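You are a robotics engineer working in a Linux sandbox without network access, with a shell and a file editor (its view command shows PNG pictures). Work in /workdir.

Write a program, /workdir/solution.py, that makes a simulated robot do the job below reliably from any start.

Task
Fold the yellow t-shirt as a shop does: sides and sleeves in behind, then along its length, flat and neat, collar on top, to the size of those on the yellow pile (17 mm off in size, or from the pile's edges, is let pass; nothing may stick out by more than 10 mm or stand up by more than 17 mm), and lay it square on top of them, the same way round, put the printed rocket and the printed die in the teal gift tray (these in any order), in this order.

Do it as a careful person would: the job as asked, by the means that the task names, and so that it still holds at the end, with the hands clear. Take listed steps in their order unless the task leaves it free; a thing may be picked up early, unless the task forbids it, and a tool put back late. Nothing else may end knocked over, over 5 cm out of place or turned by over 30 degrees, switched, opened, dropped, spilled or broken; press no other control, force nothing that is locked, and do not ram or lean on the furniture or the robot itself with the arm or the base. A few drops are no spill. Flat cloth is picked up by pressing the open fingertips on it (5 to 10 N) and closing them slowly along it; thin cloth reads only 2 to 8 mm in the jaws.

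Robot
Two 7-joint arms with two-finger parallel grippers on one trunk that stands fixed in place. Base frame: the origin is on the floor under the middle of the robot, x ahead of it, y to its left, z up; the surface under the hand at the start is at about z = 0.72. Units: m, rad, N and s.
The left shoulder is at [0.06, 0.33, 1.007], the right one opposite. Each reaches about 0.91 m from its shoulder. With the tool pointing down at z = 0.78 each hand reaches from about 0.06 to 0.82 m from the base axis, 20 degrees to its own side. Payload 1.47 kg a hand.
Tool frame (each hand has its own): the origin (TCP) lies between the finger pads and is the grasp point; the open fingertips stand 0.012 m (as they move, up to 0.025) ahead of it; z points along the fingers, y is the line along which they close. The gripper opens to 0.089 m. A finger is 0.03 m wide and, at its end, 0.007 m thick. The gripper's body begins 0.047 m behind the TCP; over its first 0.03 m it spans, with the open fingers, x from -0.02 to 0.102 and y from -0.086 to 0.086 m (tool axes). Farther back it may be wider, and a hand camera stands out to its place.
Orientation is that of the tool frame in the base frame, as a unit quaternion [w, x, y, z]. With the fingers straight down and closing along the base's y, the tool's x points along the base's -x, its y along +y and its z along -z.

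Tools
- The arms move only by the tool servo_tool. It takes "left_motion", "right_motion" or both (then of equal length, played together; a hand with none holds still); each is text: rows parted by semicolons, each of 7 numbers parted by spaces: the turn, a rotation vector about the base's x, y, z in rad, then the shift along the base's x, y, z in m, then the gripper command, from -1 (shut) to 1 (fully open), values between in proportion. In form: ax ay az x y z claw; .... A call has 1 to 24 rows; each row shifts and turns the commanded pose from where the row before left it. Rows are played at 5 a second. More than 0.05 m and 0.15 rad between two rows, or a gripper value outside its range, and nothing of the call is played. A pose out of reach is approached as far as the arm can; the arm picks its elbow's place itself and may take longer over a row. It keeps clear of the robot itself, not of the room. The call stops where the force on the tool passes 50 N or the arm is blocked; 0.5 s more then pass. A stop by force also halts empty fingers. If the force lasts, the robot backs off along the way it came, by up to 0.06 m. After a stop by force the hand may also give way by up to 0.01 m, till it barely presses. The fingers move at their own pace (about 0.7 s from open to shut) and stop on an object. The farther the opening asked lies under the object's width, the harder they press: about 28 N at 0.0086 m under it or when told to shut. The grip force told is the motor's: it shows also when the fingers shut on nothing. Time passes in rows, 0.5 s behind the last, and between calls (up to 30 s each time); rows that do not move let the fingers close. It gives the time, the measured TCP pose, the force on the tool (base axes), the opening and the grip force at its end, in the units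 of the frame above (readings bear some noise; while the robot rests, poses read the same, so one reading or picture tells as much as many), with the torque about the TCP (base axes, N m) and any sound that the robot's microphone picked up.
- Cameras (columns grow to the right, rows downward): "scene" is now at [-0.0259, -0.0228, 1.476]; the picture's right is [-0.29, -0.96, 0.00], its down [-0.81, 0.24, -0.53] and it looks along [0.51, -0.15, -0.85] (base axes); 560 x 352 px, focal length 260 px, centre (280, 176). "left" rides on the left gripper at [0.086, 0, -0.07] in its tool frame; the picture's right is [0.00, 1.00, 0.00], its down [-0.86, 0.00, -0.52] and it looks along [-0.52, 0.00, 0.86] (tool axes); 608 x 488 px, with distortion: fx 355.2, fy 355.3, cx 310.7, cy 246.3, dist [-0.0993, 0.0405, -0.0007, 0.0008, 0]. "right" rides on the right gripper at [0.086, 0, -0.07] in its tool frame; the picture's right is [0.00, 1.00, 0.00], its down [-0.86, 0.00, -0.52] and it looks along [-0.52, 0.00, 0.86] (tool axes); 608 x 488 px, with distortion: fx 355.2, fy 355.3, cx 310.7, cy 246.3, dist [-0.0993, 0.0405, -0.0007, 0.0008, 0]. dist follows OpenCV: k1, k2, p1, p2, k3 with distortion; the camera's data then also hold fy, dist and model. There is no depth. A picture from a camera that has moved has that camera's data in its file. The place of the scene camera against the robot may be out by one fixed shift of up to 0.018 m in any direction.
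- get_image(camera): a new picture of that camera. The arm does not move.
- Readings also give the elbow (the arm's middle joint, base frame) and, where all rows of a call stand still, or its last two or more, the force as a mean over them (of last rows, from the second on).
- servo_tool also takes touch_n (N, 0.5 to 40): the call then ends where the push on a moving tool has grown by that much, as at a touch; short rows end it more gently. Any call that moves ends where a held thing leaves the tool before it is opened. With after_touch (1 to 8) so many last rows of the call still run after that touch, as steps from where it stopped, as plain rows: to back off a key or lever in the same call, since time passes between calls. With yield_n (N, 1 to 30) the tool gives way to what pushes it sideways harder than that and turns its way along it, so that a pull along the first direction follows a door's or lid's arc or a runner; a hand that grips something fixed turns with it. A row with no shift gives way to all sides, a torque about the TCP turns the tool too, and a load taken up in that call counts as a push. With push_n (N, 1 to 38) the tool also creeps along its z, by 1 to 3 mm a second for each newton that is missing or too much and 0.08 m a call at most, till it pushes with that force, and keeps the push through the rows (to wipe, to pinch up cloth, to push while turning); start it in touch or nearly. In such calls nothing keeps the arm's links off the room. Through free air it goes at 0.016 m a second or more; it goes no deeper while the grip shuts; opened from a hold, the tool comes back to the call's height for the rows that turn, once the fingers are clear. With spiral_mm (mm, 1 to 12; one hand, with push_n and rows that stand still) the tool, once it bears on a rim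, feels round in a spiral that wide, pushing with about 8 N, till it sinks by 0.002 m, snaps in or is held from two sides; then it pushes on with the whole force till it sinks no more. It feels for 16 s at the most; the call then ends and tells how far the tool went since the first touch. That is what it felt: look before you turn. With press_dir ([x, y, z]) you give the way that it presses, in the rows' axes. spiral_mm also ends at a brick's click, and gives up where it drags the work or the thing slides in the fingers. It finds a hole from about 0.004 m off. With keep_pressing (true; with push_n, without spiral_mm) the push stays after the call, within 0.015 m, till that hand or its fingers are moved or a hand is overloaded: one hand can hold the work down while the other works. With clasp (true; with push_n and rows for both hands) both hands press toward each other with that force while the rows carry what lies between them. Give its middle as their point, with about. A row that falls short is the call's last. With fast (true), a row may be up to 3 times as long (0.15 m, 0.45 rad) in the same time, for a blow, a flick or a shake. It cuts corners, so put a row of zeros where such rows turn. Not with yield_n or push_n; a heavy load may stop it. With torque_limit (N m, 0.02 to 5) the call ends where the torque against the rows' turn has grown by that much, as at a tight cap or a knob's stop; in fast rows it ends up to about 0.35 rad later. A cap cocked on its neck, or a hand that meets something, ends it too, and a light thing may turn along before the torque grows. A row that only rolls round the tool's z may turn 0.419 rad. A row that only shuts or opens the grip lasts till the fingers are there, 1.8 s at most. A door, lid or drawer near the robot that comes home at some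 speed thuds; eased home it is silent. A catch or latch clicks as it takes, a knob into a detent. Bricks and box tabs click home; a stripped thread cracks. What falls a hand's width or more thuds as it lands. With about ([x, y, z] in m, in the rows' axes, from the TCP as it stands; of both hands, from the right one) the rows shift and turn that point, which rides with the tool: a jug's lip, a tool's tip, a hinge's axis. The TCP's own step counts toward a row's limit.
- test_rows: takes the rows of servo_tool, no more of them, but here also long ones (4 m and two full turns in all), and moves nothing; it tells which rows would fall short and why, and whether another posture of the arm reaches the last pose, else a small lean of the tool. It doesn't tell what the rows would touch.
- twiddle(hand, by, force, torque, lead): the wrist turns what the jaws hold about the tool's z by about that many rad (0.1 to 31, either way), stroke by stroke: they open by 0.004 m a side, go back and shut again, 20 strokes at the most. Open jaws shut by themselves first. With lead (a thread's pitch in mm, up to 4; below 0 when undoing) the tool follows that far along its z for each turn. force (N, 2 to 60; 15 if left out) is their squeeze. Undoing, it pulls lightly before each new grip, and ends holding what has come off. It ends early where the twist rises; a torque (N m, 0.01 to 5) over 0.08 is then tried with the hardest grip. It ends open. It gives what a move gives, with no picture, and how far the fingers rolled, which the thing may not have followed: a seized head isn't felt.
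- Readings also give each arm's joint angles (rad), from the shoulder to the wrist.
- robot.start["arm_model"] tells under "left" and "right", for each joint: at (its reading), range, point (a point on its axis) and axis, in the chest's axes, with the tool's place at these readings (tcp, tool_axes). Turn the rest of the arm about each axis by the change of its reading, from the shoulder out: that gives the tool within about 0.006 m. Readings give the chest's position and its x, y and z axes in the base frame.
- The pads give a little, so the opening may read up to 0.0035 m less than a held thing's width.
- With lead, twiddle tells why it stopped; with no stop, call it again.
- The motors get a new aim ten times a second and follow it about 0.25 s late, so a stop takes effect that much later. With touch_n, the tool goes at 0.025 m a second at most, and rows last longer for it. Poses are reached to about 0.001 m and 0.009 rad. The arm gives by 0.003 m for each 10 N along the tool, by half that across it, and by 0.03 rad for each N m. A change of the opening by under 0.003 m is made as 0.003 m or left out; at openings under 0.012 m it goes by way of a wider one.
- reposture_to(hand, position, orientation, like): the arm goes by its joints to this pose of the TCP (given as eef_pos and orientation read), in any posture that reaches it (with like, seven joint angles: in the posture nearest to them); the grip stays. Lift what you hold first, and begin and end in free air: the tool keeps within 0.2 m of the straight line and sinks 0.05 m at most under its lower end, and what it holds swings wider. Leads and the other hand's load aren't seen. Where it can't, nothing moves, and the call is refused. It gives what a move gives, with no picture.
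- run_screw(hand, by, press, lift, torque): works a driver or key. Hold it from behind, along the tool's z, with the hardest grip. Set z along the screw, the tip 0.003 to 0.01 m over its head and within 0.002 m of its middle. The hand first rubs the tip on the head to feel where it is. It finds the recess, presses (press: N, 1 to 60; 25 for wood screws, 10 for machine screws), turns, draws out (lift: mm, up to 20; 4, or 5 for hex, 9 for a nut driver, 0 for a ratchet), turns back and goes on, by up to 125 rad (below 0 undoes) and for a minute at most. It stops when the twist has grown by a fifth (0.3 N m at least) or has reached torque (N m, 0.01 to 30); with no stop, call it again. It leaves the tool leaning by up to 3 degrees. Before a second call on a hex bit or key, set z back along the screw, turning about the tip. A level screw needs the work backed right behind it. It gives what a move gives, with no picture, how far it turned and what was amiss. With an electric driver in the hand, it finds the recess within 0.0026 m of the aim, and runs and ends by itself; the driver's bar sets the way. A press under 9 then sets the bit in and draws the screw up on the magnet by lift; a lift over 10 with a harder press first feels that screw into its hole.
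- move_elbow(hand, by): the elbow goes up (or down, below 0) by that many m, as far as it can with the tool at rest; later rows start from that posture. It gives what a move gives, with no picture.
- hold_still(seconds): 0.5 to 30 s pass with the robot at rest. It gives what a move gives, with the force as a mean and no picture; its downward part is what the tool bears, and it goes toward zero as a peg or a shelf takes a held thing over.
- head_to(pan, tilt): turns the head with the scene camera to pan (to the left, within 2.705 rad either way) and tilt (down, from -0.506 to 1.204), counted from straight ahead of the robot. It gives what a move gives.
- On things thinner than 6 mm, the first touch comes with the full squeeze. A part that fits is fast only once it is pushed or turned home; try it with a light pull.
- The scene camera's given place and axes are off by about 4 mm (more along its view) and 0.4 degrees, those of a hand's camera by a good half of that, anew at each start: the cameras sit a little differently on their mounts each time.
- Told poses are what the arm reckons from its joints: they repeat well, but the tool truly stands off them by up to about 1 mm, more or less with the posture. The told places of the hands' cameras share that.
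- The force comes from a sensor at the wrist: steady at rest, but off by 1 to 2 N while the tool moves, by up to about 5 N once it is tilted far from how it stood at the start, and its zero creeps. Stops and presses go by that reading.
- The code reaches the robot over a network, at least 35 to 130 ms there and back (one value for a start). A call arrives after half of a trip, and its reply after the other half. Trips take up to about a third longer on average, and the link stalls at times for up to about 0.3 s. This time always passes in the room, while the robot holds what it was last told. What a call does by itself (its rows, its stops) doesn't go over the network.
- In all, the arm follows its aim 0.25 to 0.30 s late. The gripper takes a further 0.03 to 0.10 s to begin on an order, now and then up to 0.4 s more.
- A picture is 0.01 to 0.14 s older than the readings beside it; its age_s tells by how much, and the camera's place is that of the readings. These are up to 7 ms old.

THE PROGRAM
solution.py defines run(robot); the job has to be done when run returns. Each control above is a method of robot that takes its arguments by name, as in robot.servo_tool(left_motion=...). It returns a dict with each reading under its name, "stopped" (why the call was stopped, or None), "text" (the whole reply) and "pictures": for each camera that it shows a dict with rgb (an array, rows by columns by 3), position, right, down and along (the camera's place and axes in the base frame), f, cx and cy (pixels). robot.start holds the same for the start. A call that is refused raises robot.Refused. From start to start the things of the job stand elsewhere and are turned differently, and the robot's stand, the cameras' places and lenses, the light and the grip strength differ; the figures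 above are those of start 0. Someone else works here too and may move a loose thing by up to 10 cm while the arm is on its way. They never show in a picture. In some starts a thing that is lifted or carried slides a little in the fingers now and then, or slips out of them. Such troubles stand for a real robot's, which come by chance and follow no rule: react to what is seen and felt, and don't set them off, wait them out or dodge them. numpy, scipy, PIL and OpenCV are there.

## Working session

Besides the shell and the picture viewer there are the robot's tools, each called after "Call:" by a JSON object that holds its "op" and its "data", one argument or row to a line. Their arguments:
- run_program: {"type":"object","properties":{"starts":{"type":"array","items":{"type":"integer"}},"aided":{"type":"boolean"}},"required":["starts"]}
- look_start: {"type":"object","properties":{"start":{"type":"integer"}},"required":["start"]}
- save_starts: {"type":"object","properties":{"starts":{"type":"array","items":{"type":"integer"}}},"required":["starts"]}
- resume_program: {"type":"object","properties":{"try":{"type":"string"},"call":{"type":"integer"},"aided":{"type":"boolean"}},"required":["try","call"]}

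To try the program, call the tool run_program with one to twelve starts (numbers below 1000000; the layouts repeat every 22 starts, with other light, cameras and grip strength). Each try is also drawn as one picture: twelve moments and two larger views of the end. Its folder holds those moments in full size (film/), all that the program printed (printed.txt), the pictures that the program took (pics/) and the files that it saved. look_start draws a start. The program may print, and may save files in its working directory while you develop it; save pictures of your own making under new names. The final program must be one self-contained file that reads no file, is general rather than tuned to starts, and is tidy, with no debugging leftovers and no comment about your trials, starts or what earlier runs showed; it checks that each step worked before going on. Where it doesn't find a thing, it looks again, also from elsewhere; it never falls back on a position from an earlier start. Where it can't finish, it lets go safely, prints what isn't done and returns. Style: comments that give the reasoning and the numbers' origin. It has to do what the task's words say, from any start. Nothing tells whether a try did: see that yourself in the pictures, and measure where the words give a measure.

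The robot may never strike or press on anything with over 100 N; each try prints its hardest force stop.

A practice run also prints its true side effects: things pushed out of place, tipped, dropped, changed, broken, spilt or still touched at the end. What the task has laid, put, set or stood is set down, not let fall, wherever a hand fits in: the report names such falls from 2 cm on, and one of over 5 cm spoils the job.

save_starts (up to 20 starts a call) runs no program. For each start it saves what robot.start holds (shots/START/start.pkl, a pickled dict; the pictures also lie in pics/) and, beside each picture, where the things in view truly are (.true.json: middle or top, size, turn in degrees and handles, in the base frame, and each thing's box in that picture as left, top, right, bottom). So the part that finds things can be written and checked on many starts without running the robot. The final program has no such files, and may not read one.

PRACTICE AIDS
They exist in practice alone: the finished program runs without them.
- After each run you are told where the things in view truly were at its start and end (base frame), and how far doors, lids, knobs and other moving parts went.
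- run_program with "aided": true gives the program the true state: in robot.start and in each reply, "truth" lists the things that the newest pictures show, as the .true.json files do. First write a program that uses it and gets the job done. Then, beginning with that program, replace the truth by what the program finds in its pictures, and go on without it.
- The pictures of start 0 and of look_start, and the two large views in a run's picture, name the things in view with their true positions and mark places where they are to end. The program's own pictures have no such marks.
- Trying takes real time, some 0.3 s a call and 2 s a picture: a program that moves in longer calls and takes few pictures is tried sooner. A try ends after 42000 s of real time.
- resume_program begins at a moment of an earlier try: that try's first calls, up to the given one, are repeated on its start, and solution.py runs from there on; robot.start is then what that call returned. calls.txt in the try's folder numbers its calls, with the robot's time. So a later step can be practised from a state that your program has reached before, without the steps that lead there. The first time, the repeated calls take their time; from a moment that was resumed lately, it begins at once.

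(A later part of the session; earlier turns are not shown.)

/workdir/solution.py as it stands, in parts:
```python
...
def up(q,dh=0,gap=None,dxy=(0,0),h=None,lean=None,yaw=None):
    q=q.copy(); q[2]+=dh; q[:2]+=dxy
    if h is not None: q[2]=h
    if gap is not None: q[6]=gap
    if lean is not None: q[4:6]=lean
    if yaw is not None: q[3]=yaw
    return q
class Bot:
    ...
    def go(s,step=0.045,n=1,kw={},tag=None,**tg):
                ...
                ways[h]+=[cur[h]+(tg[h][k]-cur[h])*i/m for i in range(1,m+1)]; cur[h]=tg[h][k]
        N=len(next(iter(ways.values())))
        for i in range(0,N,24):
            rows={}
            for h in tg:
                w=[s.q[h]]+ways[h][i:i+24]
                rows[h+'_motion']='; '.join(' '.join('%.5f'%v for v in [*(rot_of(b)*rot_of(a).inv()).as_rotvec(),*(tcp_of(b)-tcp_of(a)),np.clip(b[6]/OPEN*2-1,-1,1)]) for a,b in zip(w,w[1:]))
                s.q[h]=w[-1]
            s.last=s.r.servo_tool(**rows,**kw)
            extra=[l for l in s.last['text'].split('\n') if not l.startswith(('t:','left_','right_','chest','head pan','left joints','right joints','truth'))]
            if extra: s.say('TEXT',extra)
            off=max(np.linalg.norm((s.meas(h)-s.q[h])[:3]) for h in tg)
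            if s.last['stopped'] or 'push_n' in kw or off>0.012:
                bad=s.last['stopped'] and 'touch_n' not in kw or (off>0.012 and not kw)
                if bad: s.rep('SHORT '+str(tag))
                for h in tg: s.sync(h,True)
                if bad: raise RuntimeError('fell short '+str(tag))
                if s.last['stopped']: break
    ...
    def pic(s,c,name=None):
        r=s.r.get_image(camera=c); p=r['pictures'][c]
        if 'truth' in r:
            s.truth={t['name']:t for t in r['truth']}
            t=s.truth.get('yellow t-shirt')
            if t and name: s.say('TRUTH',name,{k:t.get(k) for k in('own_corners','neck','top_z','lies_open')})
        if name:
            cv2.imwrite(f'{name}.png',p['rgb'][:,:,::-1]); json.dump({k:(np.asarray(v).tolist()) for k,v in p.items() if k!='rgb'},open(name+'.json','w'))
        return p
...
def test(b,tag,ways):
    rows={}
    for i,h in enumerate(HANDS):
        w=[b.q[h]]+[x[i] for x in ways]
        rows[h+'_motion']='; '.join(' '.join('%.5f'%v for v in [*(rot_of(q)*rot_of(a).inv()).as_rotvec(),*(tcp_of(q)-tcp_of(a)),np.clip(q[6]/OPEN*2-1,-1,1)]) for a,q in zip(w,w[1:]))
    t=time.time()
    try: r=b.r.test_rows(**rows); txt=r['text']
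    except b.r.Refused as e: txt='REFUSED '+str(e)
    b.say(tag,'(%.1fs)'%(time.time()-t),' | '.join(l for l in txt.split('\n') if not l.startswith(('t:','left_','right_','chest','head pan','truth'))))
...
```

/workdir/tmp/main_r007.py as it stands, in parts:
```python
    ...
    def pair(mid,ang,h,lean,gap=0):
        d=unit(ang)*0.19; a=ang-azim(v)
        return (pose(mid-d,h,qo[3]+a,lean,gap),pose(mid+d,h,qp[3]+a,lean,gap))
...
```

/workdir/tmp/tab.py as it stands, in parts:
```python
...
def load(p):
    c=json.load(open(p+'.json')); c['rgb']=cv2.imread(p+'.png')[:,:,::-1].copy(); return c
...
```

View /workdir/tmp/a.png

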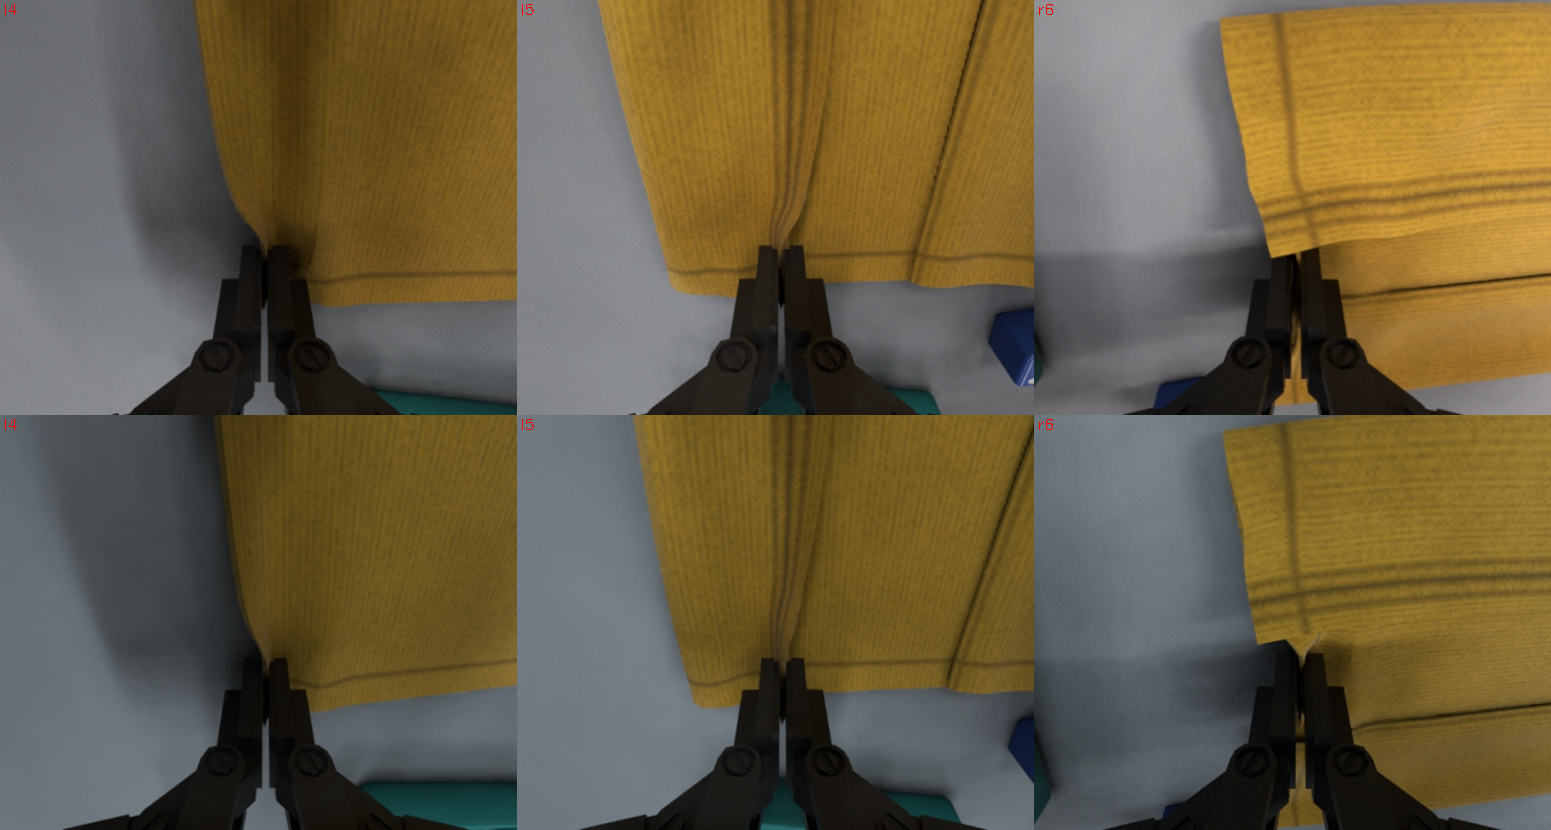

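View /workdir/tmp/b.png

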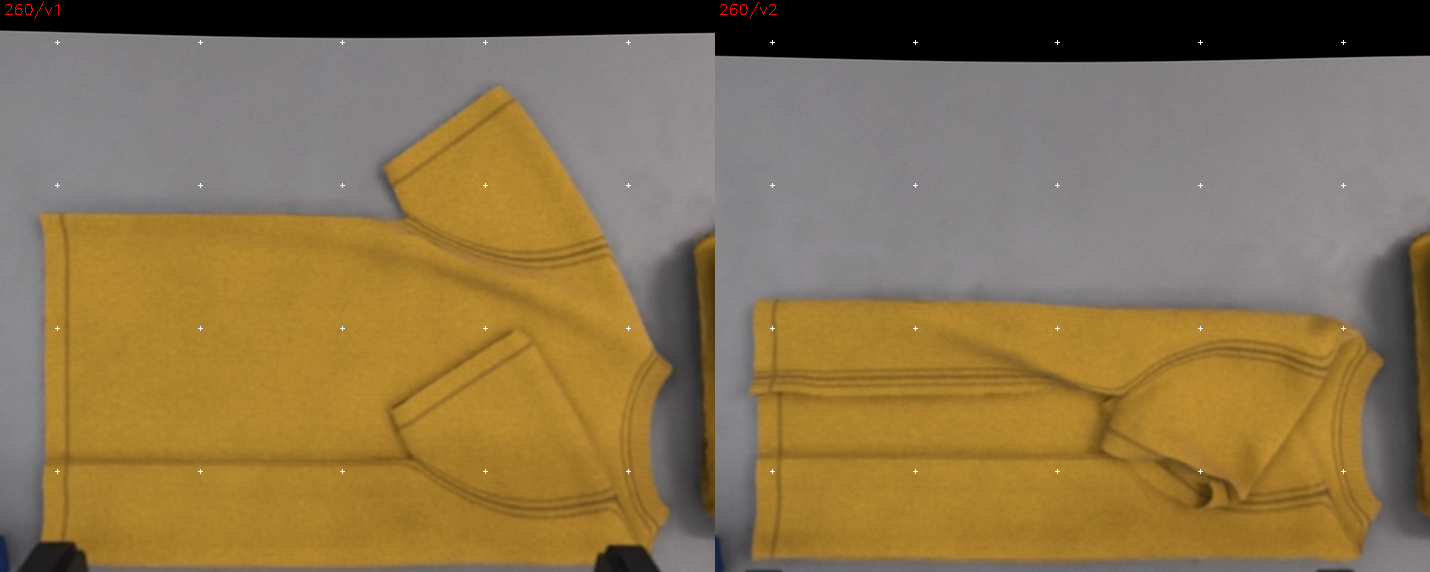

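```bash
cd /workdir
python3 - <<'E'
import pickle,numpy as np
np.set_printoptions(precision=2,suppress=True,linewidth=200)
for s in range(22):
    d=pickle.load(open(f'shots/{s}/start.pkl','rb'))
    if s==0: print(d.keys()); print([j['range'] for j in d['arm_model']['left']['joints']] if 'joints' in d['arm_model']['left'] else d['arm_model']['left'])
    print(s,*[(np.array(d[h+'_eef_pos']),np.array(d[h+'_orientation']),d[h+'_joint angles'][6]) for h in('left','right')])
E
```

```text
dict_keys(['stopped', 'text', 't', 'left_eef_pos', 'left_orientation', 'left_contact_force', 'left_torque', 'left_opening', 'left_grasp_force', 'left_joint angles', 'left_elbow', 'right_eef_pos', 'right_orientation', 'right_contact_force', 'right_torque', 'right_opening', 'right_grasp_force', 'right_joint angles', 'right_elbow', 'chest position', 'chest axes', 'head pan, tilt', 'pictures', 'arm_model'])
{'at': [0.70162, -0.16092, -0.2166, 2.09789, -0.03613, 1.20096, -2.63929], 'range': [[-3.05433, 3.05433], [-2.02458, 2.05949], [-3.05433, 3.05433], [-0.05236, 3.15905], [-3.05433, 3.05433], [-1.65806, 3.10669], [-3.05433, 3.05433]], 'point': [[0.06, 0.33, 0.0], [0.06, 0.33, 0.0], [0.0241, 0.3603, 0.2892], [0.0701, 0.3363, 0.2974], [0.3761, 0.1719, 0.2459], [0.3761, 0.1719, 0.2459], [0.4428, 0.1354, 0.1489]], 'axis': [[0.0, 0.0, -1.0], [0.6454, 0.7638, 0.0], [0.1224, -0.1034, -0.9871], [0.4683, 0.8829, -0.0344], [-0.8179, 0.4479, 0.3612], [0.48, 0.8772, -0.0007], [0.0002, 0.0007, 1.0]], 'slides': [False, False, False, False, False, False, False], 'tcp': [0.4427, 0.1353, -0.0009], 'tool_axes': [[-1.0, -0.0015, 0.0002], [-0.0015, 1.0, -0.0007], [-0.0002, -0.0007, -1.0]]}
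0 (array([0.44, 0.14, 1.01]), array([ 0., -0.,  1.,  0.]), -2.639) (array([ 0.43, -0.16,  1.07]), array([ 0.,  0.,  1., -0.]), -2.442)
1 (array([0.47, 0.25, 0.98]), array([ 0., -0.,  1.,  0.]), -2.527) (array([ 0.6 , -0.2 ,  0.96]), array([ 0., -0.,  1.,  0.]), -2.395)
2 (array([0.45, 0.11, 1.04]), array([0., 0., 1., 0.]), -2.625) (array([ 0.51, -0.4 ,  1.01]), array([-0.,  0.,  1.,  0.]), 2.978)
3 (array([0.54, 0.21, 0.98]), array([0., 0., 1., 0.]), -2.875) (array([ 0.39, -0.25,  1.06]), array([ 0.,  0.,  1., -0.]), -2.424)
4 (array([0.37, 0.27, 1.07]), array([-0.,  0.,  1.,  0.]), -2.637) (array([ 0.44, -0.15,  1.04]), array([0., 0., 1., 0.]), -2.463)
5 (array([0.43, 0.17, 1.01]), array([0., 0., 1., 0.]), -2.677) (array([ 0.44, -0.15,  1.01]), array([ 0., -0.,  1., -0.]), -2.463)
6 (array([0.48, 0.23, 1.01]), array([0., 0., 1., 0.]), -2.538) (array([ 0.34, -0.62,  1.03]), array([-0.,  0.,  1.,  0.]), 2.314)
7 (array([0.42, 0.2 , 1.05]), array([-0., -0.,  1.,  0.]), -2.707) (array([ 0.43, -0.17,  1.  ]), array([0., 0., 1., 0.]), -2.438)
8 (array([0.41, 0.22, 1.06]), array([0., 0., 1., 0.]), -2.731) (array([ 0.43, -0.17,  1.06]), array([0., 0., 1., 0.]), -2.431)
9 (array([0.39, 0.25, 1.07]), array([ 0.,  0.,  1., -0.]), -2.567) (array([ 0.44, -0.15,  1.01]), array([0., 0., 1., 0.]), -2.473)
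10 (array([0.41, 0.22, 1.05]), array([-0.,  0.,  1.,  0.]), -2.726) (array([ 0.48, -0.63,  0.97]), array([0., 0., 1., 0.]), 2.464)
11 (array([0.55, 0.22, 0.99]), array([0., 0., 1., 0.]), -2.491) (array([ 0.4 , -0.23,  1.05]), array([ 0.,  0.,  1., -0.]), -2.414)
12 (array([0.47, 0.25, 0.99]), array([ 0., -0.,  1.,  0.]), -2.527) (array([ 0.43, -0.18,  1.04]), array([0., 0., 1., 0.]), -2.436)
13 (array([0.42, 0.2 , 1.07]), array([0., 0., 1., 0.]), -2.562) (array([ 0.41, -0.21,  1.05]), array([ 0.,  0.,  1., -0.]), -2.416)
14 (array([0.43, 0.18, 1.04]), array([ 0., -0.,  1.,  0.]), -2.686) (array([ 0.43, -0.16,  1.06]), array([0., 0., 1., 0.]), -2.436)
15 (array([0.5 , 0.19, 0.99]), array([0., 0., 1., 0.]), -2.457) (array([ 0.42, -0.19,  1.05]), array([ 0.,  0.,  1., -0.]), -2.417)
16 (array([0.44, 0.14, 0.99]), array([ 0.,  0.,  1., -0.]), -2.646) (array([ 0.52, -0.32,  1.  ]), array([-0.,  0.,  1., -0.]), -2.665)
17 (array([0.4 , 0.23, 1.07]), array([0., 0., 1., 0.]), -2.641) (array([ 0.44, -0.13,  1.03]), array([0., 0., 1., 0.]), -2.601)
18 (array([0.49, 0.22, 0.98]), array([0., 0., 1., 0.]), -2.543) (array([ 0.44, -0.14,  1.02]), array([0., 0., 1., 0.]), -2.482)
19 (array([0.44, 0.15, 1.01]), array([0., 0., 1., 0.]), -2.658) (array([ 0.41, -0.22,  1.07]), array([ 0., -0.,  1.,  0.]), -2.426)
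20 (array([0.43, 0.16, 1.04]), array([0., 0., 1., 0.]), -2.663) (array([ 0.31, -0.64,  0.98]), array([0., 0., 1., 0.]), 2.354)
21 (array([0.43, 0.17, 1.07]), array([ 0., -0.,  1.,  0.]), -2.672) (array([ 0.43, -0.18,  1.02]), array([ 0., -0.,  1., -0.]), -2.433)
```

```bash
mkdir -p /workdir/src; cd /workdir/src; cat > a_rig.py <<'E'
"""Fold the yellow t-shirt, lay it on the yellow pile, put the rocket and the die in the tray.

Limp cloth stays flat only while two hands keep an edge of it taut, so every fold is two-handed:
  1. The shirt lies face up. Both hands lift it by one side's fold line and lay it down on its
     face, across the robot's front: that turns it over and makes the first side fold at once.
  2. The other side and its sleeve are turned over the back.
  3. The inner end is turned over onto the outer end.
  4. Only one arm reaches the pile, so that arm draws it nearer. Both hands lay the shirt on it,
     and the pile is pushed back to where it stood.
  5. The rocket and the die are set in the tray.

All places are given as if the pile stood on the robot's right; Rig mirrors them when it doesn't.
The OUTER hand is the one on the pile's side. Heights count from the table top. Units: m, rad, N.
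"""
import cv2
import numpy as np
from scipy.spatial.transform import Rotation

PI = np.pi
INNER, OUTER = 'inner', 'outer'
HANDS = (INNER, OUTER)

# From the robot's description.
TABLE_Z = 0.72
OPEN = 0.089
SHOULDER = {INNER: np.array([0.06, 0.33]), OUTER: np.array([0.06, -0.33])}
SHOULDER_HEIGHT = 1.007 - TABLE_Z
TIP_NARROW, TIP_WIDE = 0.024, 0.012     # fingertips ahead of the TCP, jaws narrow and wide open
CAMERA_ON_TOOL = (0.086, 0.0, -0.07)
TOOL_DOWN = Rotation.from_quat([0, 1, 0, 0])
# From arm_model: the wrist lies 0.271 behind the fingertips and 0.076 aside, and upper arm and
# forearm add up to 0.648. The arm is kept a little short of stretched, and not tightly folded.
WRIST_BEHIND, WRIST_ASIDE = 0.271, 0.076
WRIST_FARTHEST, WRIST_NEAREST = 0.63, 0.24


class Trouble(Exception):
    """A step didn't work."""


def vec(*values):
    return np.array(values, float)


def unit(angle):
    return vec(np.cos(angle), np.sin(angle))


def azimuth(v):
    return float(np.arctan2(v[1], v[0]))


def wrap(angle):
    return (angle + PI) % (2 * PI) - PI


def left_of(v):
    return vec(-v[1], v[0])


def norm(v):
    return float(np.linalg.norm(v))


# ------------------------------------------------------------------------------------ poses
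# A pose is [x, y, height, yaw, lean x, lean y, gap] of the fingertips. At yaw 0 the hand's camera
# is on the robot's side; the lean is the angle by which the fingers point off the vertical.

def pose(xy, height, yaw, lean=(0, 0), gap=0.0):
    return vec(xy[0], xy[1], height, yaw, lean[0], lean[1], gap)


def shifted(q, by=(0, 0), up=0.0, height=None, turn=0.0, lean=None, gap=None):
    return pose(q[:2] + by, q[2] + up if height is None else height, q[3] + turn,
                q[4:6] if lean is None else lean, q[6] if gap is None else gap)


def rotation_of(q):
    return Rotation.from_rotvec([q[5], -q[4], 0]) * Rotation.from_rotvec([0, 0, q[3]]) * TOOL_DOWN


def tcp_of(q):
    return vec(q[0], q[1], q[2] + TABLE_Z) - TIP_NARROW * rotation_of(q).apply([0, 0, 1])


def yaw_for(hand, xy, camera_azimuth):
    """The yaw that puts the camera that way, on the branch that the last joint can reach.

    That joint is at its stop when the camera is under the forearm. The forearm comes in a little
    from the outside (0.45 rad, by the start's joint angles), as the elbow stands out.
    """
    middle = azimuth(xy - SHOULDER[hand]) + (PI - 0.45) * (1 if hand == INNER else -1)
    return middle + wrap(camera_azimuth - PI - middle)


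def wrist_distance(hand, q):
    tool = rotation_of(q).apply([0, 0, 1])
    arm = vec(*(q[:2] - SHOULDER[hand]), q[2] - SHOULDER_HEIGHT) - WRIST_BEHIND * tool
    aside = vec(arm[0], arm[1], 0)
    aside -= tool * (aside @ tool)
    return norm(arm - WRIST_ASIDE * aside / norm(aside))


def within_reach(hand, q, way=None):
    """The pose, leaning just enough (along `way`, else from the shoulder) for the arm to get there."""
    outward = unit(azimuth(q[:2] - SHOULDER[hand]))
    way = outward if way is None else way * np.sign(way @ outward)
    for _ in range(35):
        distance = wrist_distance(hand, q)
        if WRIST_NEAREST <= distance <= WRIST_FARTHEST:
            break
        q = shifted(q, lean=q[4:6] + way * (0.02 if distance > WRIST_FARTHEST else -0.02))
    return q


def camera_pose(hand, xy, height, heading=0.0, tilt=0.35):
    """The pose that holds the camera over xy. Tilted 0.35, the part of its picture that is clear
    of the fingers lies evenly about the vertical."""
    q = pose(xy, 0, yaw_for(hand, xy, heading), tilt * unit(heading), OPEN)
    q[:3] = vec(xy[0], xy[1], height) - rotation_of(q).apply(CAMERA_ON_TOOL - vec(0, 0, TIP_NARROW))
    return q


class Rig:
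    """The robot, seen in the mirrored frame and moved by poses."""

    def __init__(self, robot):
        self.robot, self.reading = robot, robot.start
        self.aim = {}
        self.set_mirror(1)

    def set_mirror(self, mirror):
        self.mirror = vec(1, mirror, 1)
        self.side = dict(zip(HANDS, ('left', 'right')[::mirror]))
        for hand in HANDS:
            self.aim[hand] = self.measured(hand, min(OPEN, self.read(hand, 'opening')))

    def read(self, hand, name):
        return self.reading[f'{self.side[hand]}_{name}']

    def measured(self, hand, gap=0.0):
        w, *axis = self.read(hand, 'orientation')
        rotation = Rotation.from_quat([*(vec(*axis) * self.mirror * self.mirror[1]), w])
        tool = rotation.apply([0, 0, 1])
        tips = vec(*self.read(hand, 'eef_pos')) * self.mirror + TIP_NARROW * tool
        lean = unit(azimuth(tool)) * np.arctan2(norm(tool[:2]), -tool[2])
        yaw = (Rotation.from_rotvec([-lean[1], lean[0], 0]) * rotation * TOOL_DOWN.inv()).as_rotvec()[2]
        # The last joint tells how many whole turns belong to the yaw.
        rolled = (self.read(hand, 'joint angles')[6] + PI) * (1 if hand == INNER else -1)
        about = azimuth(tips[:2] - SHOULDER[hand]) + rolled
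        return pose(tips, tips[2] - TABLE_Z, about + wrap(yaw - about), lean, gap)

    def aim_at_measured(self, *hands):
        for hand in hands:
            self.aim[hand] = self.measured(hand, self.aim[hand][6])
            # A pressing hand is held above its aim: by arm and pads, 0.5 mm for each newton.
            self.aim[hand][2] -= 0.0005 * max(0.0, self.read(hand, 'contact_force')[2])

    def holds(self, hand):
        """Empty jaws shut to nothing; the thinnest pinch of cloth reads 2 mm."""
        return self.read(hand, 'opening') > 0.001 and self.read(hand, 'grasp_force') > 3

    def _rows(self, paths):
        rows = {}
        for hand, path in paths.items():
            lines = []
            for a, b in zip([self.aim[hand]] + path, path):
                turn = (rotation_of(b) * rotation_of(a).inv()).as_rotvec() * self.mirror * self.mirror[1]
                shift = (tcp_of(b) - tcp_of(a)) * self.mirror
                lines.append(' '.join(f'{v:.5f}' for v in (*turn, *shift, 2 * b[6] / OPEN - 1)))
            rows[f'{self.side[hand]}_motion'] = '; '.join(lines)
        return rows

    def _fill_in(self, paths, step, rows):
        """Cuts the way to each next pose into rows short enough for servo_tool (0.05 m, 0.15 rad)."""
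        filled = {hand: [] for hand in paths}
        at = {hand: self.aim[hand] for hand in paths}
        for poses in zip(*paths.values()):
            count = rows
            for hand, q in zip(paths, poses):
                count = max(count, norm(tcp_of(q) - tcp_of(at[hand])) / step, norm((q - at[hand])[3:6]) / 0.13)
            count = int(np.ceil(count - 1e-6))
            for hand, q in zip(paths, poses):
                filled[hand] += [at[hand] + (q - at[hand]) * i / count for i in range(1, count + 1)]
                at[hand] = q
        return filled

    def reaches(self, paths):
        """Whether the arms get through these poses, clear of each other."""
        try:
            return 'fall short' not in self.robot.test_rows(**self._rows(paths))['text']
        except self.robot.Refused:
            return False

    def move(self, paths, step=0.045, rows=1, **options):
        """Takes each hand through its pose or list of poses. With touch_n, tells whether it touched."""
        paths = {hand: path if isinstance(path, list) else [path] for hand, path in paths.items()}
        left, setbacks = self._fill_in(paths, step, rows), 0
        while any(left.values()):
            part = {hand: path[:24] for hand, path in left.items()}
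            self.reading = self.robot.servo_tool(**self._rows(part), **options)
            self.aim.update({hand: path[-1] for hand, path in part.items()})
            stopped = self.reading['stopped'] or ''
            size = 2 if 'push_n' in options else 3      # a pushing hand finds its own height
            off = max(norm((self.measured(hand) - self.aim[hand])[:size]) for hand in part)
            if stopped or off > 0.008 or 'push_n' in options:
                self.aim_at_measured(*part)
            if 'as much as was asked' in stopped:
                return True
            if stopped and 'left the tool' not in stopped:
                raise Trouble(stopped)
            if not stopped and (off <= 0.008 or ('push_n' in options and off <= 0.02)):
                left = {hand: path[24:] for hand, path in left.items()}
                if 'push_n' in options:
                    left = {hand: [shifted(q, height=self.aim[hand][2]) for q in path]
                            for hand, path in left.items()}
                continue
            # The call ended early: go on from the row after the one where the hands are.
            setbacks += 1
            if setbacks > 4:
                raise Trouble('an arm cannot get where it is needed')
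            gaps = sum(np.linalg.norm((np.array(path) - self.aim[hand])[:, :6] * [1, 1, 1, .2, .2, .2], axis=1)
                       for hand, path in part.items())
            onward = int(np.argmin(gaps)) + setbacks
            left = self._fill_in({hand: path[min(onward, len(path) - 1):] for hand, path in left.items()}, step, 1)
        return False

    def picture(self, hand):
        shot = dict(self.robot.get_image(camera=self.side[hand])['pictures'][self.side[hand]])
        for name in ('position', 'right', 'down', 'along'):
            shot[name] = vec(*shot[name]) * self.mirror
        return shot

    def rise(self, *hands, to=0.13):
        low = {hand: within_reach(hand, shifted(self.aim[hand], height=to))
               for hand in hands if self.aim[hand][2] < to - 0.01}
        if low:
            self.move(low)

    def travel(self, goals):
        """Goes to the goals over everything on the table; the tallest thing there is 0.08 high."""
        self.rise(*goals)
        paths = {}
        for hand, goal in goals.items():
            goal = shifted(goal, height=max(goal[2], 0.13))
            paths[hand] = [within_reach(hand, self.aim[hand] + (goal - self.aim[hand]) * part)
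                           for part in (0.5, 1.0)]
        self.move(paths)
        self.aim_at_measured(*goals)

    def parked(self, hand):
        xy = SHOULDER[hand] + vec(0.40, 0.0)
        return pose(xy, 0.22, yaw_for(hand, xy, 0.0), gap=self.aim[hand][6])

    def look(self, xy, height, hand=OUTER, heading=0.0, tilt=0.35):
        """A picture from above xy, with the other hand out of the way."""
        other = INNER if hand == OUTER else OUTER
        self.travel({hand: camera_pose(hand, xy, height, heading, tilt), other: self.parked(other)})
        return self.picture(hand)

E
cat > b_vision.py <<'E'

# ----------------------------------------------------------------------------------- seeing

def camera_matrix(shot):
    return np.array([[shot['f'], 0, shot['cx']], [0, shot.get('fy', shot['f']), shot['cy']], [0, 0, 1]], float)


def to_table(shot, pixels, height):
    """Where the rays of these pixels meet the level plane at that height."""
    rays = cv2.undistortPoints(np.asarray(pixels, float).reshape(-1, 1, 2), camera_matrix(shot),
                               vec(*shot['dist']))[:, 0]
    rays = rays[:, :1] * shot['right'] + rays[:, 1:] * shot['down'] + shot['along']
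    drop = TABLE_Z + height - shot['position'][2]
    return shot['position'][:2] + rays[:, :2] * drop / np.minimum(rays[:, 2:], -1e-3)


def to_pixels(shot, xy, height):
    """The pixels of points at that height; those far outside the lens's field land at -1."""
    offset = np.concatenate([xy, np.full_like(xy[..., :1], TABLE_Z + height)], -1) - shot['position']
    depth = np.maximum(offset @ shot['along'], 1e-3)
    x, y = offset @ shot['right'] / depth, offset @ shot['down'] / depth
    k1, k2, p1, p2, k3 = shot['dist']
    r2 = np.minimum(x * x + y * y, 2.0)
    radial = 1 + k1 * r2 + k2 * r2 ** 2 + k3 * r2 ** 3
    x, y = (x * radial + 2 * p1 * x * y + p2 * (r2 + 2 * x * x),
            y * radial + p1 * (r2 + 2 * y * y) + 2 * p2 * x * y)
    matrix = camera_matrix(shot)
    pixels = np.stack([matrix[0, 0] * x + matrix[0, 2], matrix[1, 1] * y + matrix[1, 2]], -1)
    return np.where(r2[..., None] < 2.0, pixels, -1).astype(np.float32)


def colours(shot):
    """Masks by colour. The grey table gives the white balance; ratios make them blind to shade."""
    if 'colours' not in shot:
        rgb = cv2.GaussianBlur(shot['rgb'].astype(np.float32), (0, 0), 0.8) + 3
        greyish = (rgb.min(2) > 0.65 * rgb.max(2)) & (rgb.min(2) > 45)
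        if greyish.mean() > 0.03:
            grey = np.median(rgb[greyish], axis=0)
            rgb *= grey.mean() / grey
        r, g, b = np.moveaxis(rgb, 2, 0)
        # The shirts have blue/green near 0.27 and wood near 0.5. Halfway to grey, 0.6, is where
        # a blurred edge truly lies, so the wider test counts next to the narrow one.
        warm = (g > 0.6 * r) & (g < 1.05 * r) & (r > 35)
        sure = cv2.morphologyEx((warm & (b < 0.42 * g)).astype(np.uint8), cv2.MORPH_OPEN, np.ones((3, 3)))
        masks = {'yellow': warm & (b < 0.6 * g) & (cv2.dilate(sure, np.ones((7, 7))) > 0),
                 'print': (b > 0.95 * r) & (b > 1.08 * g),
                 'rocket': (r > 1.9 * g) & (r > 1.9 * b) & (r > 25),
                 'die': (b > 1.6 * r) & (b > 1.35 * g) & (b > 25),
                 'tray': (g > 1.6 * r) & (b > 1.35 * r) & (b < 1.2 * g) & (g > 20),
                 'grey': rgb.min(2) > 0.75 * rgb.max(2)}
        shot['colours'] = {name: mask.astype(np.uint8) for name, mask in masks.items()}
    return shot['colours']


def contours_of(mask, least=20):
    found = cv2.findContours(mask, cv2.RETR_EXTERNAL, cv2.CHAIN_APPROX_NONE)[0]
    return [contour[:, 0] for contour in found if len(contour) >= least]


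def clear_of_fingers(shot):
    """The part of a hand camera's picture in which the wide open fingers never stand."""
    rows, columns = shot['rgb'].shape[:2]
    mask = np.zeros((rows, columns), np.uint8)
    corners = vec((0, 0), (1, 0), (1, .59), (.70, .59), (.665, .74), (.73, 1), (.29, 1), (.355, .74), (.32, .59), (0, .59))
    return cv2.fillPoly(mask, [(corners * (columns, rows)).astype(np.int32)], 1)


def area_of(outline):
    return cv2.contourArea(outline.astype(np.float32))


def depth_inside(outline, xy):
    """How far the point lies inside the outline; below 0 outside."""
    return cv2.pointPolygonTest(outline.astype(np.float32), (float(xy[0]), float(xy[1])), True)


def yellow_outline(shot, near, height):
    """The outline, on the table, of the yellow thing at that place."""
    outlines = [to_table(shot, contour, height) for contour in contours_of(colours(shot)['yellow'], 150)]
    best = max(outlines, key=lambda outline: depth_inside(outline, near), default=None)
    if best is None or depth_inside(best, near) < -0.08:
        raise Trouble('no yellow cloth is seen where it should lie')
    return best


def yellow_map(shots, height, cell=0.002):
    """The outlines of all that is yellow within the arms' reach, put together from several pictures."""
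    corner = vec(0.12, -0.9)
    grid = np.stack(np.meshgrid(np.arange(corner[0], 1.02, cell), np.arange(corner[1], 0.9, cell)), -1)
    votes = np.zeros(grid.shape[:2], np.float32)
    for shot in shots:
        pixels = to_pixels(shot, grid, height)
        seen = cv2.remap(clear_of_fingers(shot), pixels, None, cv2.INTER_NEAREST)
        yellow = cv2.remap(colours(shot)['yellow'].astype(np.float32), pixels, None, cv2.INTER_LINEAR)
        # The steeper a view, the less the height of a thing shifts its outline.
        slant = np.linalg.norm(grid - shot['position'][:2], axis=-1)
        votes += seen * (yellow - 0.5) * np.exp(-(slant / 0.2) ** 2)
    mask = cv2.morphologyEx((votes > 0).astype(np.uint8), cv2.MORPH_OPEN, np.ones((3, 3)))
    return [corner + contour * cell for contour in contours_of(mask, 100)]


def span(outline, way, at, half=0.005):
    """How far the outline goes back and forth along `way`, in the lane `at` to the left of it."""
    lane = outline[abs(outline @ left_of(way) - at) <= half] @ way
    if len(lane) < 2:
        raise Trouble('the cloth has not the shape that it should have')
    return float(lane.min()), float(lane.max())


def box_of(outline, way):
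    """The least rectangle round the outline: middle, the axis nearest `way`, length, width."""
    angle = np.radians(cv2.minAreaRect((outline * 1000).astype(np.float32))[2])
    axis = max((unit(angle + i * PI / 2) for i in range(4)), key=lambda axis: axis @ way)
    s, t = outline @ axis, outline @ left_of(axis)
    middle = axis * (s.min() + s.max()) / 2 + left_of(axis) * (t.min() + t.max()) / 2
    return middle, axis, float(np.ptp(s)), float(np.ptp(t))


def rectangle(middle, axis, length, width):
    corners = [middle + axis * length * i / 2 + left_of(axis) * width * j / 2
               for i, j in ((1, 1), (-1, 1), (-1, -1), (1, -1), (1, 1))]
    return np.concatenate([np.linspace(a, b, 20, endpoint=False) for a, b in zip(corners, corners[1:])])


class FlatShirt:
    """The spread shirt. `axis` is its middle line, away from the robot, at `middle` to the left."""

    def __init__(self, outline):
        def lopsidedness(angle):
            axis = unit(angle)
            s, t = outline @ axis, outline @ left_of(axis)
            mirrored = np.stack([s, 2 * centre @ left_of(axis) - t], 1)[::4]
            gaps = np.linalg.norm(mirrored[:, None] - np.stack([s, t], 1)[None], axis=2)
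            return float(gaps.min(1).mean())

        moments = cv2.moments((outline * 1000).astype(np.float32))
        centre = vec(moments['m10'], moments['m01']) / moments['m00'] / 1000
        angle = min(np.radians(np.arange(-45, 46, 3)), key=lopsidedness)
        angle = min(angle + np.radians(np.arange(-2, 2.1, 0.25)), key=lopsidedness)
        self.outline, self.centre, self.lopsided = outline, centre, lopsidedness(angle)
        self.axis = unit(angle)
        self.inward = left_of(self.axis)
        self.middle = centre @ self.inward
        # The sleeves, where the shirt is widest, are nearer to the collar than to the hem.
        sleeve = outline[np.argmax(abs(outline @ self.inward - self.middle))]
        self.collar_far = bool((sleeve - centre) @ self.axis > 0)


class Pile:
    """A folded shirt or a pile of them from above; `collar` points from its fold to its collar."""

    def __init__(self, shot, near, height):
        self.outline = yellow_outline(shot, near, height)
        inside = np.zeros_like(colours(shot)['print'])
        cv2.fillPoly(inside, [np.round(to_pixels(shot, self.outline, height)).astype(np.int32)], 1)
        rows, columns = np.nonzero(cv2.erode(inside, np.ones((9, 9))) & colours(shot)['print'])
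        if len(rows) < 100:
            raise Trouble('no print is seen on top of the pile')
        self.print = to_table(shot, np.stack([columns, rows], 1), height + 0.005).mean(0)
        # The neck leaves the collar's end bare, so the print lies toward the fold.
        middle = box_of(self.outline, unit(0))[0]
        self.middle, self.collar, self.length, self.width = box_of(self.outline, middle - self.print)


# Height, and least and greatest area as seen from above, with room for slanting views.
THINGS = {'rocket': (0.062, 0.0003, 0.004), 'die': (0.028, 0.0004, 0.003), 'tray': (0.03, 0.008, 0.035)}


def sightings(shot, name):
    """The outlines of what has that thing's colour and size and stands on the grey table."""
    height, least, greatest = THINGS[name]
    masks = colours(shot)
    mask = cv2.morphologyEx(masks[name], cv2.MORPH_CLOSE, np.ones((3, 3)))
    clear = cv2.erode(clear_of_fingers(shot), np.ones((5, 5)), borderValue=0)
    found = []
    for contour in contours_of(mask):
        outline = to_table(shot, contour, height / 2)
        filled = cv2.fillPoly(np.zeros_like(mask), [cv2.convexHull(contour)], 1)
        ring = cv2.dilate(filled, np.ones((15, 15))) - cv2.dilate(filled, np.ones((7, 7)))
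        x, y = outline.mean(0)
        if (least < area_of(cv2.convexHull(outline.astype(np.float32))) < greatest and 0.15 < x < 1.0
                and abs(y) < 0.7 and clear[contour[:, 1], contour[:, 0]].mean() > 0.8
                and max(masks['grey'][ring > 0].mean(), masks['tray'][ring > 0].mean()) > 0.45):
            found.append(outline)
    return found


def best_sighting(shots, name):
    """The thing as seen from most nearly above it, or None."""
    seen = [(norm(outline.mean(0) - shot['position'][:2]), outline)
            for shot in shots for outline in sightings(shot, name)]
    return min(seen, key=lambda pair: pair[0])[1] if seen else None

E
cat > harness.py <<'E'

# ======================= debug harness (not part of the final program)
import os as _os, sys as _sys, json as _json, time as _time, traceback as _tb
np.set_printoptions(precision=3, suppress=True, linewidth=170)
START = int(_os.getcwd().split('start')[-1].split('_')[0]) if 'start' in _os.getcwd() else 0
_log = open('log.txt', 'w'); _t0 = _time.time(); _n = [0]
def say(*a): print(*a, file=_log, flush=True)
def _where():
    names = [f.name for f in _tb.extract_stack() if f.filename.endswith('solution.py') and not f.name.startswith(('_', '<')) and f.name not in ('run', 'move', 'picture', 'servo_tool', 'get_image', 'do_job', 'test_rows', 'attempt')]
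    return '.'.join(names)
class _Spy:
    def __init__(s, r): s.r = r; s.start = r.start; s.Refused = r.Refused; s.rig = None
    def __getattr__(s, k): return getattr(s.r, k)
    def servo_tool(s, **k):
        L = s.r.servo_tool(**k)
        extra = [l[:260] for l in L['text'].split('\n') if not l.startswith(('t:', 'left_', 'right_', 'chest', 'head pan', 'left joints', 'right joints', 'truth'))]
        line = '%5.1f %4.0f %s n=%d' % (L['t'], _time.time() - _t0, _where(), len(next(v for v in k.values()).split(';')))
        if s.rig:
            old = s.rig.reading; s.rig.reading = L
            for h in HANDS:
                if s.rig.side[h] + '_motion' in k:
                    line += '\n      %s %s F=%s o=%s g=%s' % (h[0], s.rig.measured(h)[:6], s.rig.read(h, 'contact_force'), s.rig.read(h, 'opening'), s.rig.read(h, 'grasp_force'))
            s.rig.reading = old
        say(line, *(['\n   TEXT', extra] if extra else []))
        return L
    def test_rows(s, **k):
        r = s.r.test_rows(**k); say('TEST', _where(), r['text'][:230].replace('\n', ' ')); return r
    def get_image(s, **k):
        r = s.r.get_image(**k); p = r['pictures'][k['camera']]; _n[0] += 1
        name = 'p%02d_%s' % (_n[0], _where().replace('.look', '').replace('.', '-'))
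        cv2.imwrite(name + '.png', p['rgb'][:, :, ::-1])
        d = {a: np.asarray(v).tolist() for a, v in p.items() if a != 'rgb'}; d['truth'] = r.get('truth')
        d['mirror'] = float(s.rig.mirror[1]) if s.rig else 1
        _json.dump(d, open(name + '.json', 'w'))
        say('PIC', name, *[(t['name'][:8], t.get('centre'), t.get('yaw'), t.get('top_z')) for t in r.get('truth') or [] if 't-shirt' in t['name']])
        return r
_init = Rig.__init__
def _rig_init(self, robot):
    _init(self, robot); robot.rig = self
Rig.__init__ = _rig_init
_run = run
def run(robot):
    _run(_Spy(robot))
E
python3 - <<'E'
import cv2,numpy as np
exec(open('/workdir/src/a_rig.py').read()+open('/workdir/src/b_vision.py').read())
ims=[]
for f in ['008_start16/a1','008_start7/a1','007_start260/v1']:
    im=cv2.imread('/workdir/runs/'+f+'.png'); m=clear_of_fingers({'rgb':im}); im[m==0]=im[m==0]//2+np.array([0,0,100],np.uint8); ims.append(im)
cv2.imwrite('/workdir/tmp/a.png',np.hstack(ims))
E
cat ../runs/008_start16/a1.json
```

```text
{"position": [0.6359, 0.5587, 1.1], "right": [0.3715, -0.9284, -0.0074], "down": [-0.9238, -0.3704, 0.0972], "along": [-0.0929, -0.0294, -0.9952], "f": 355.2, "cx": 310.7, "cy": 246.3, "fy": 355.3, "dist": [-0.0993, 0.0405, -0.0007, 0.0008, 0.0], "model": "radial", "age_s": 0.053}
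```

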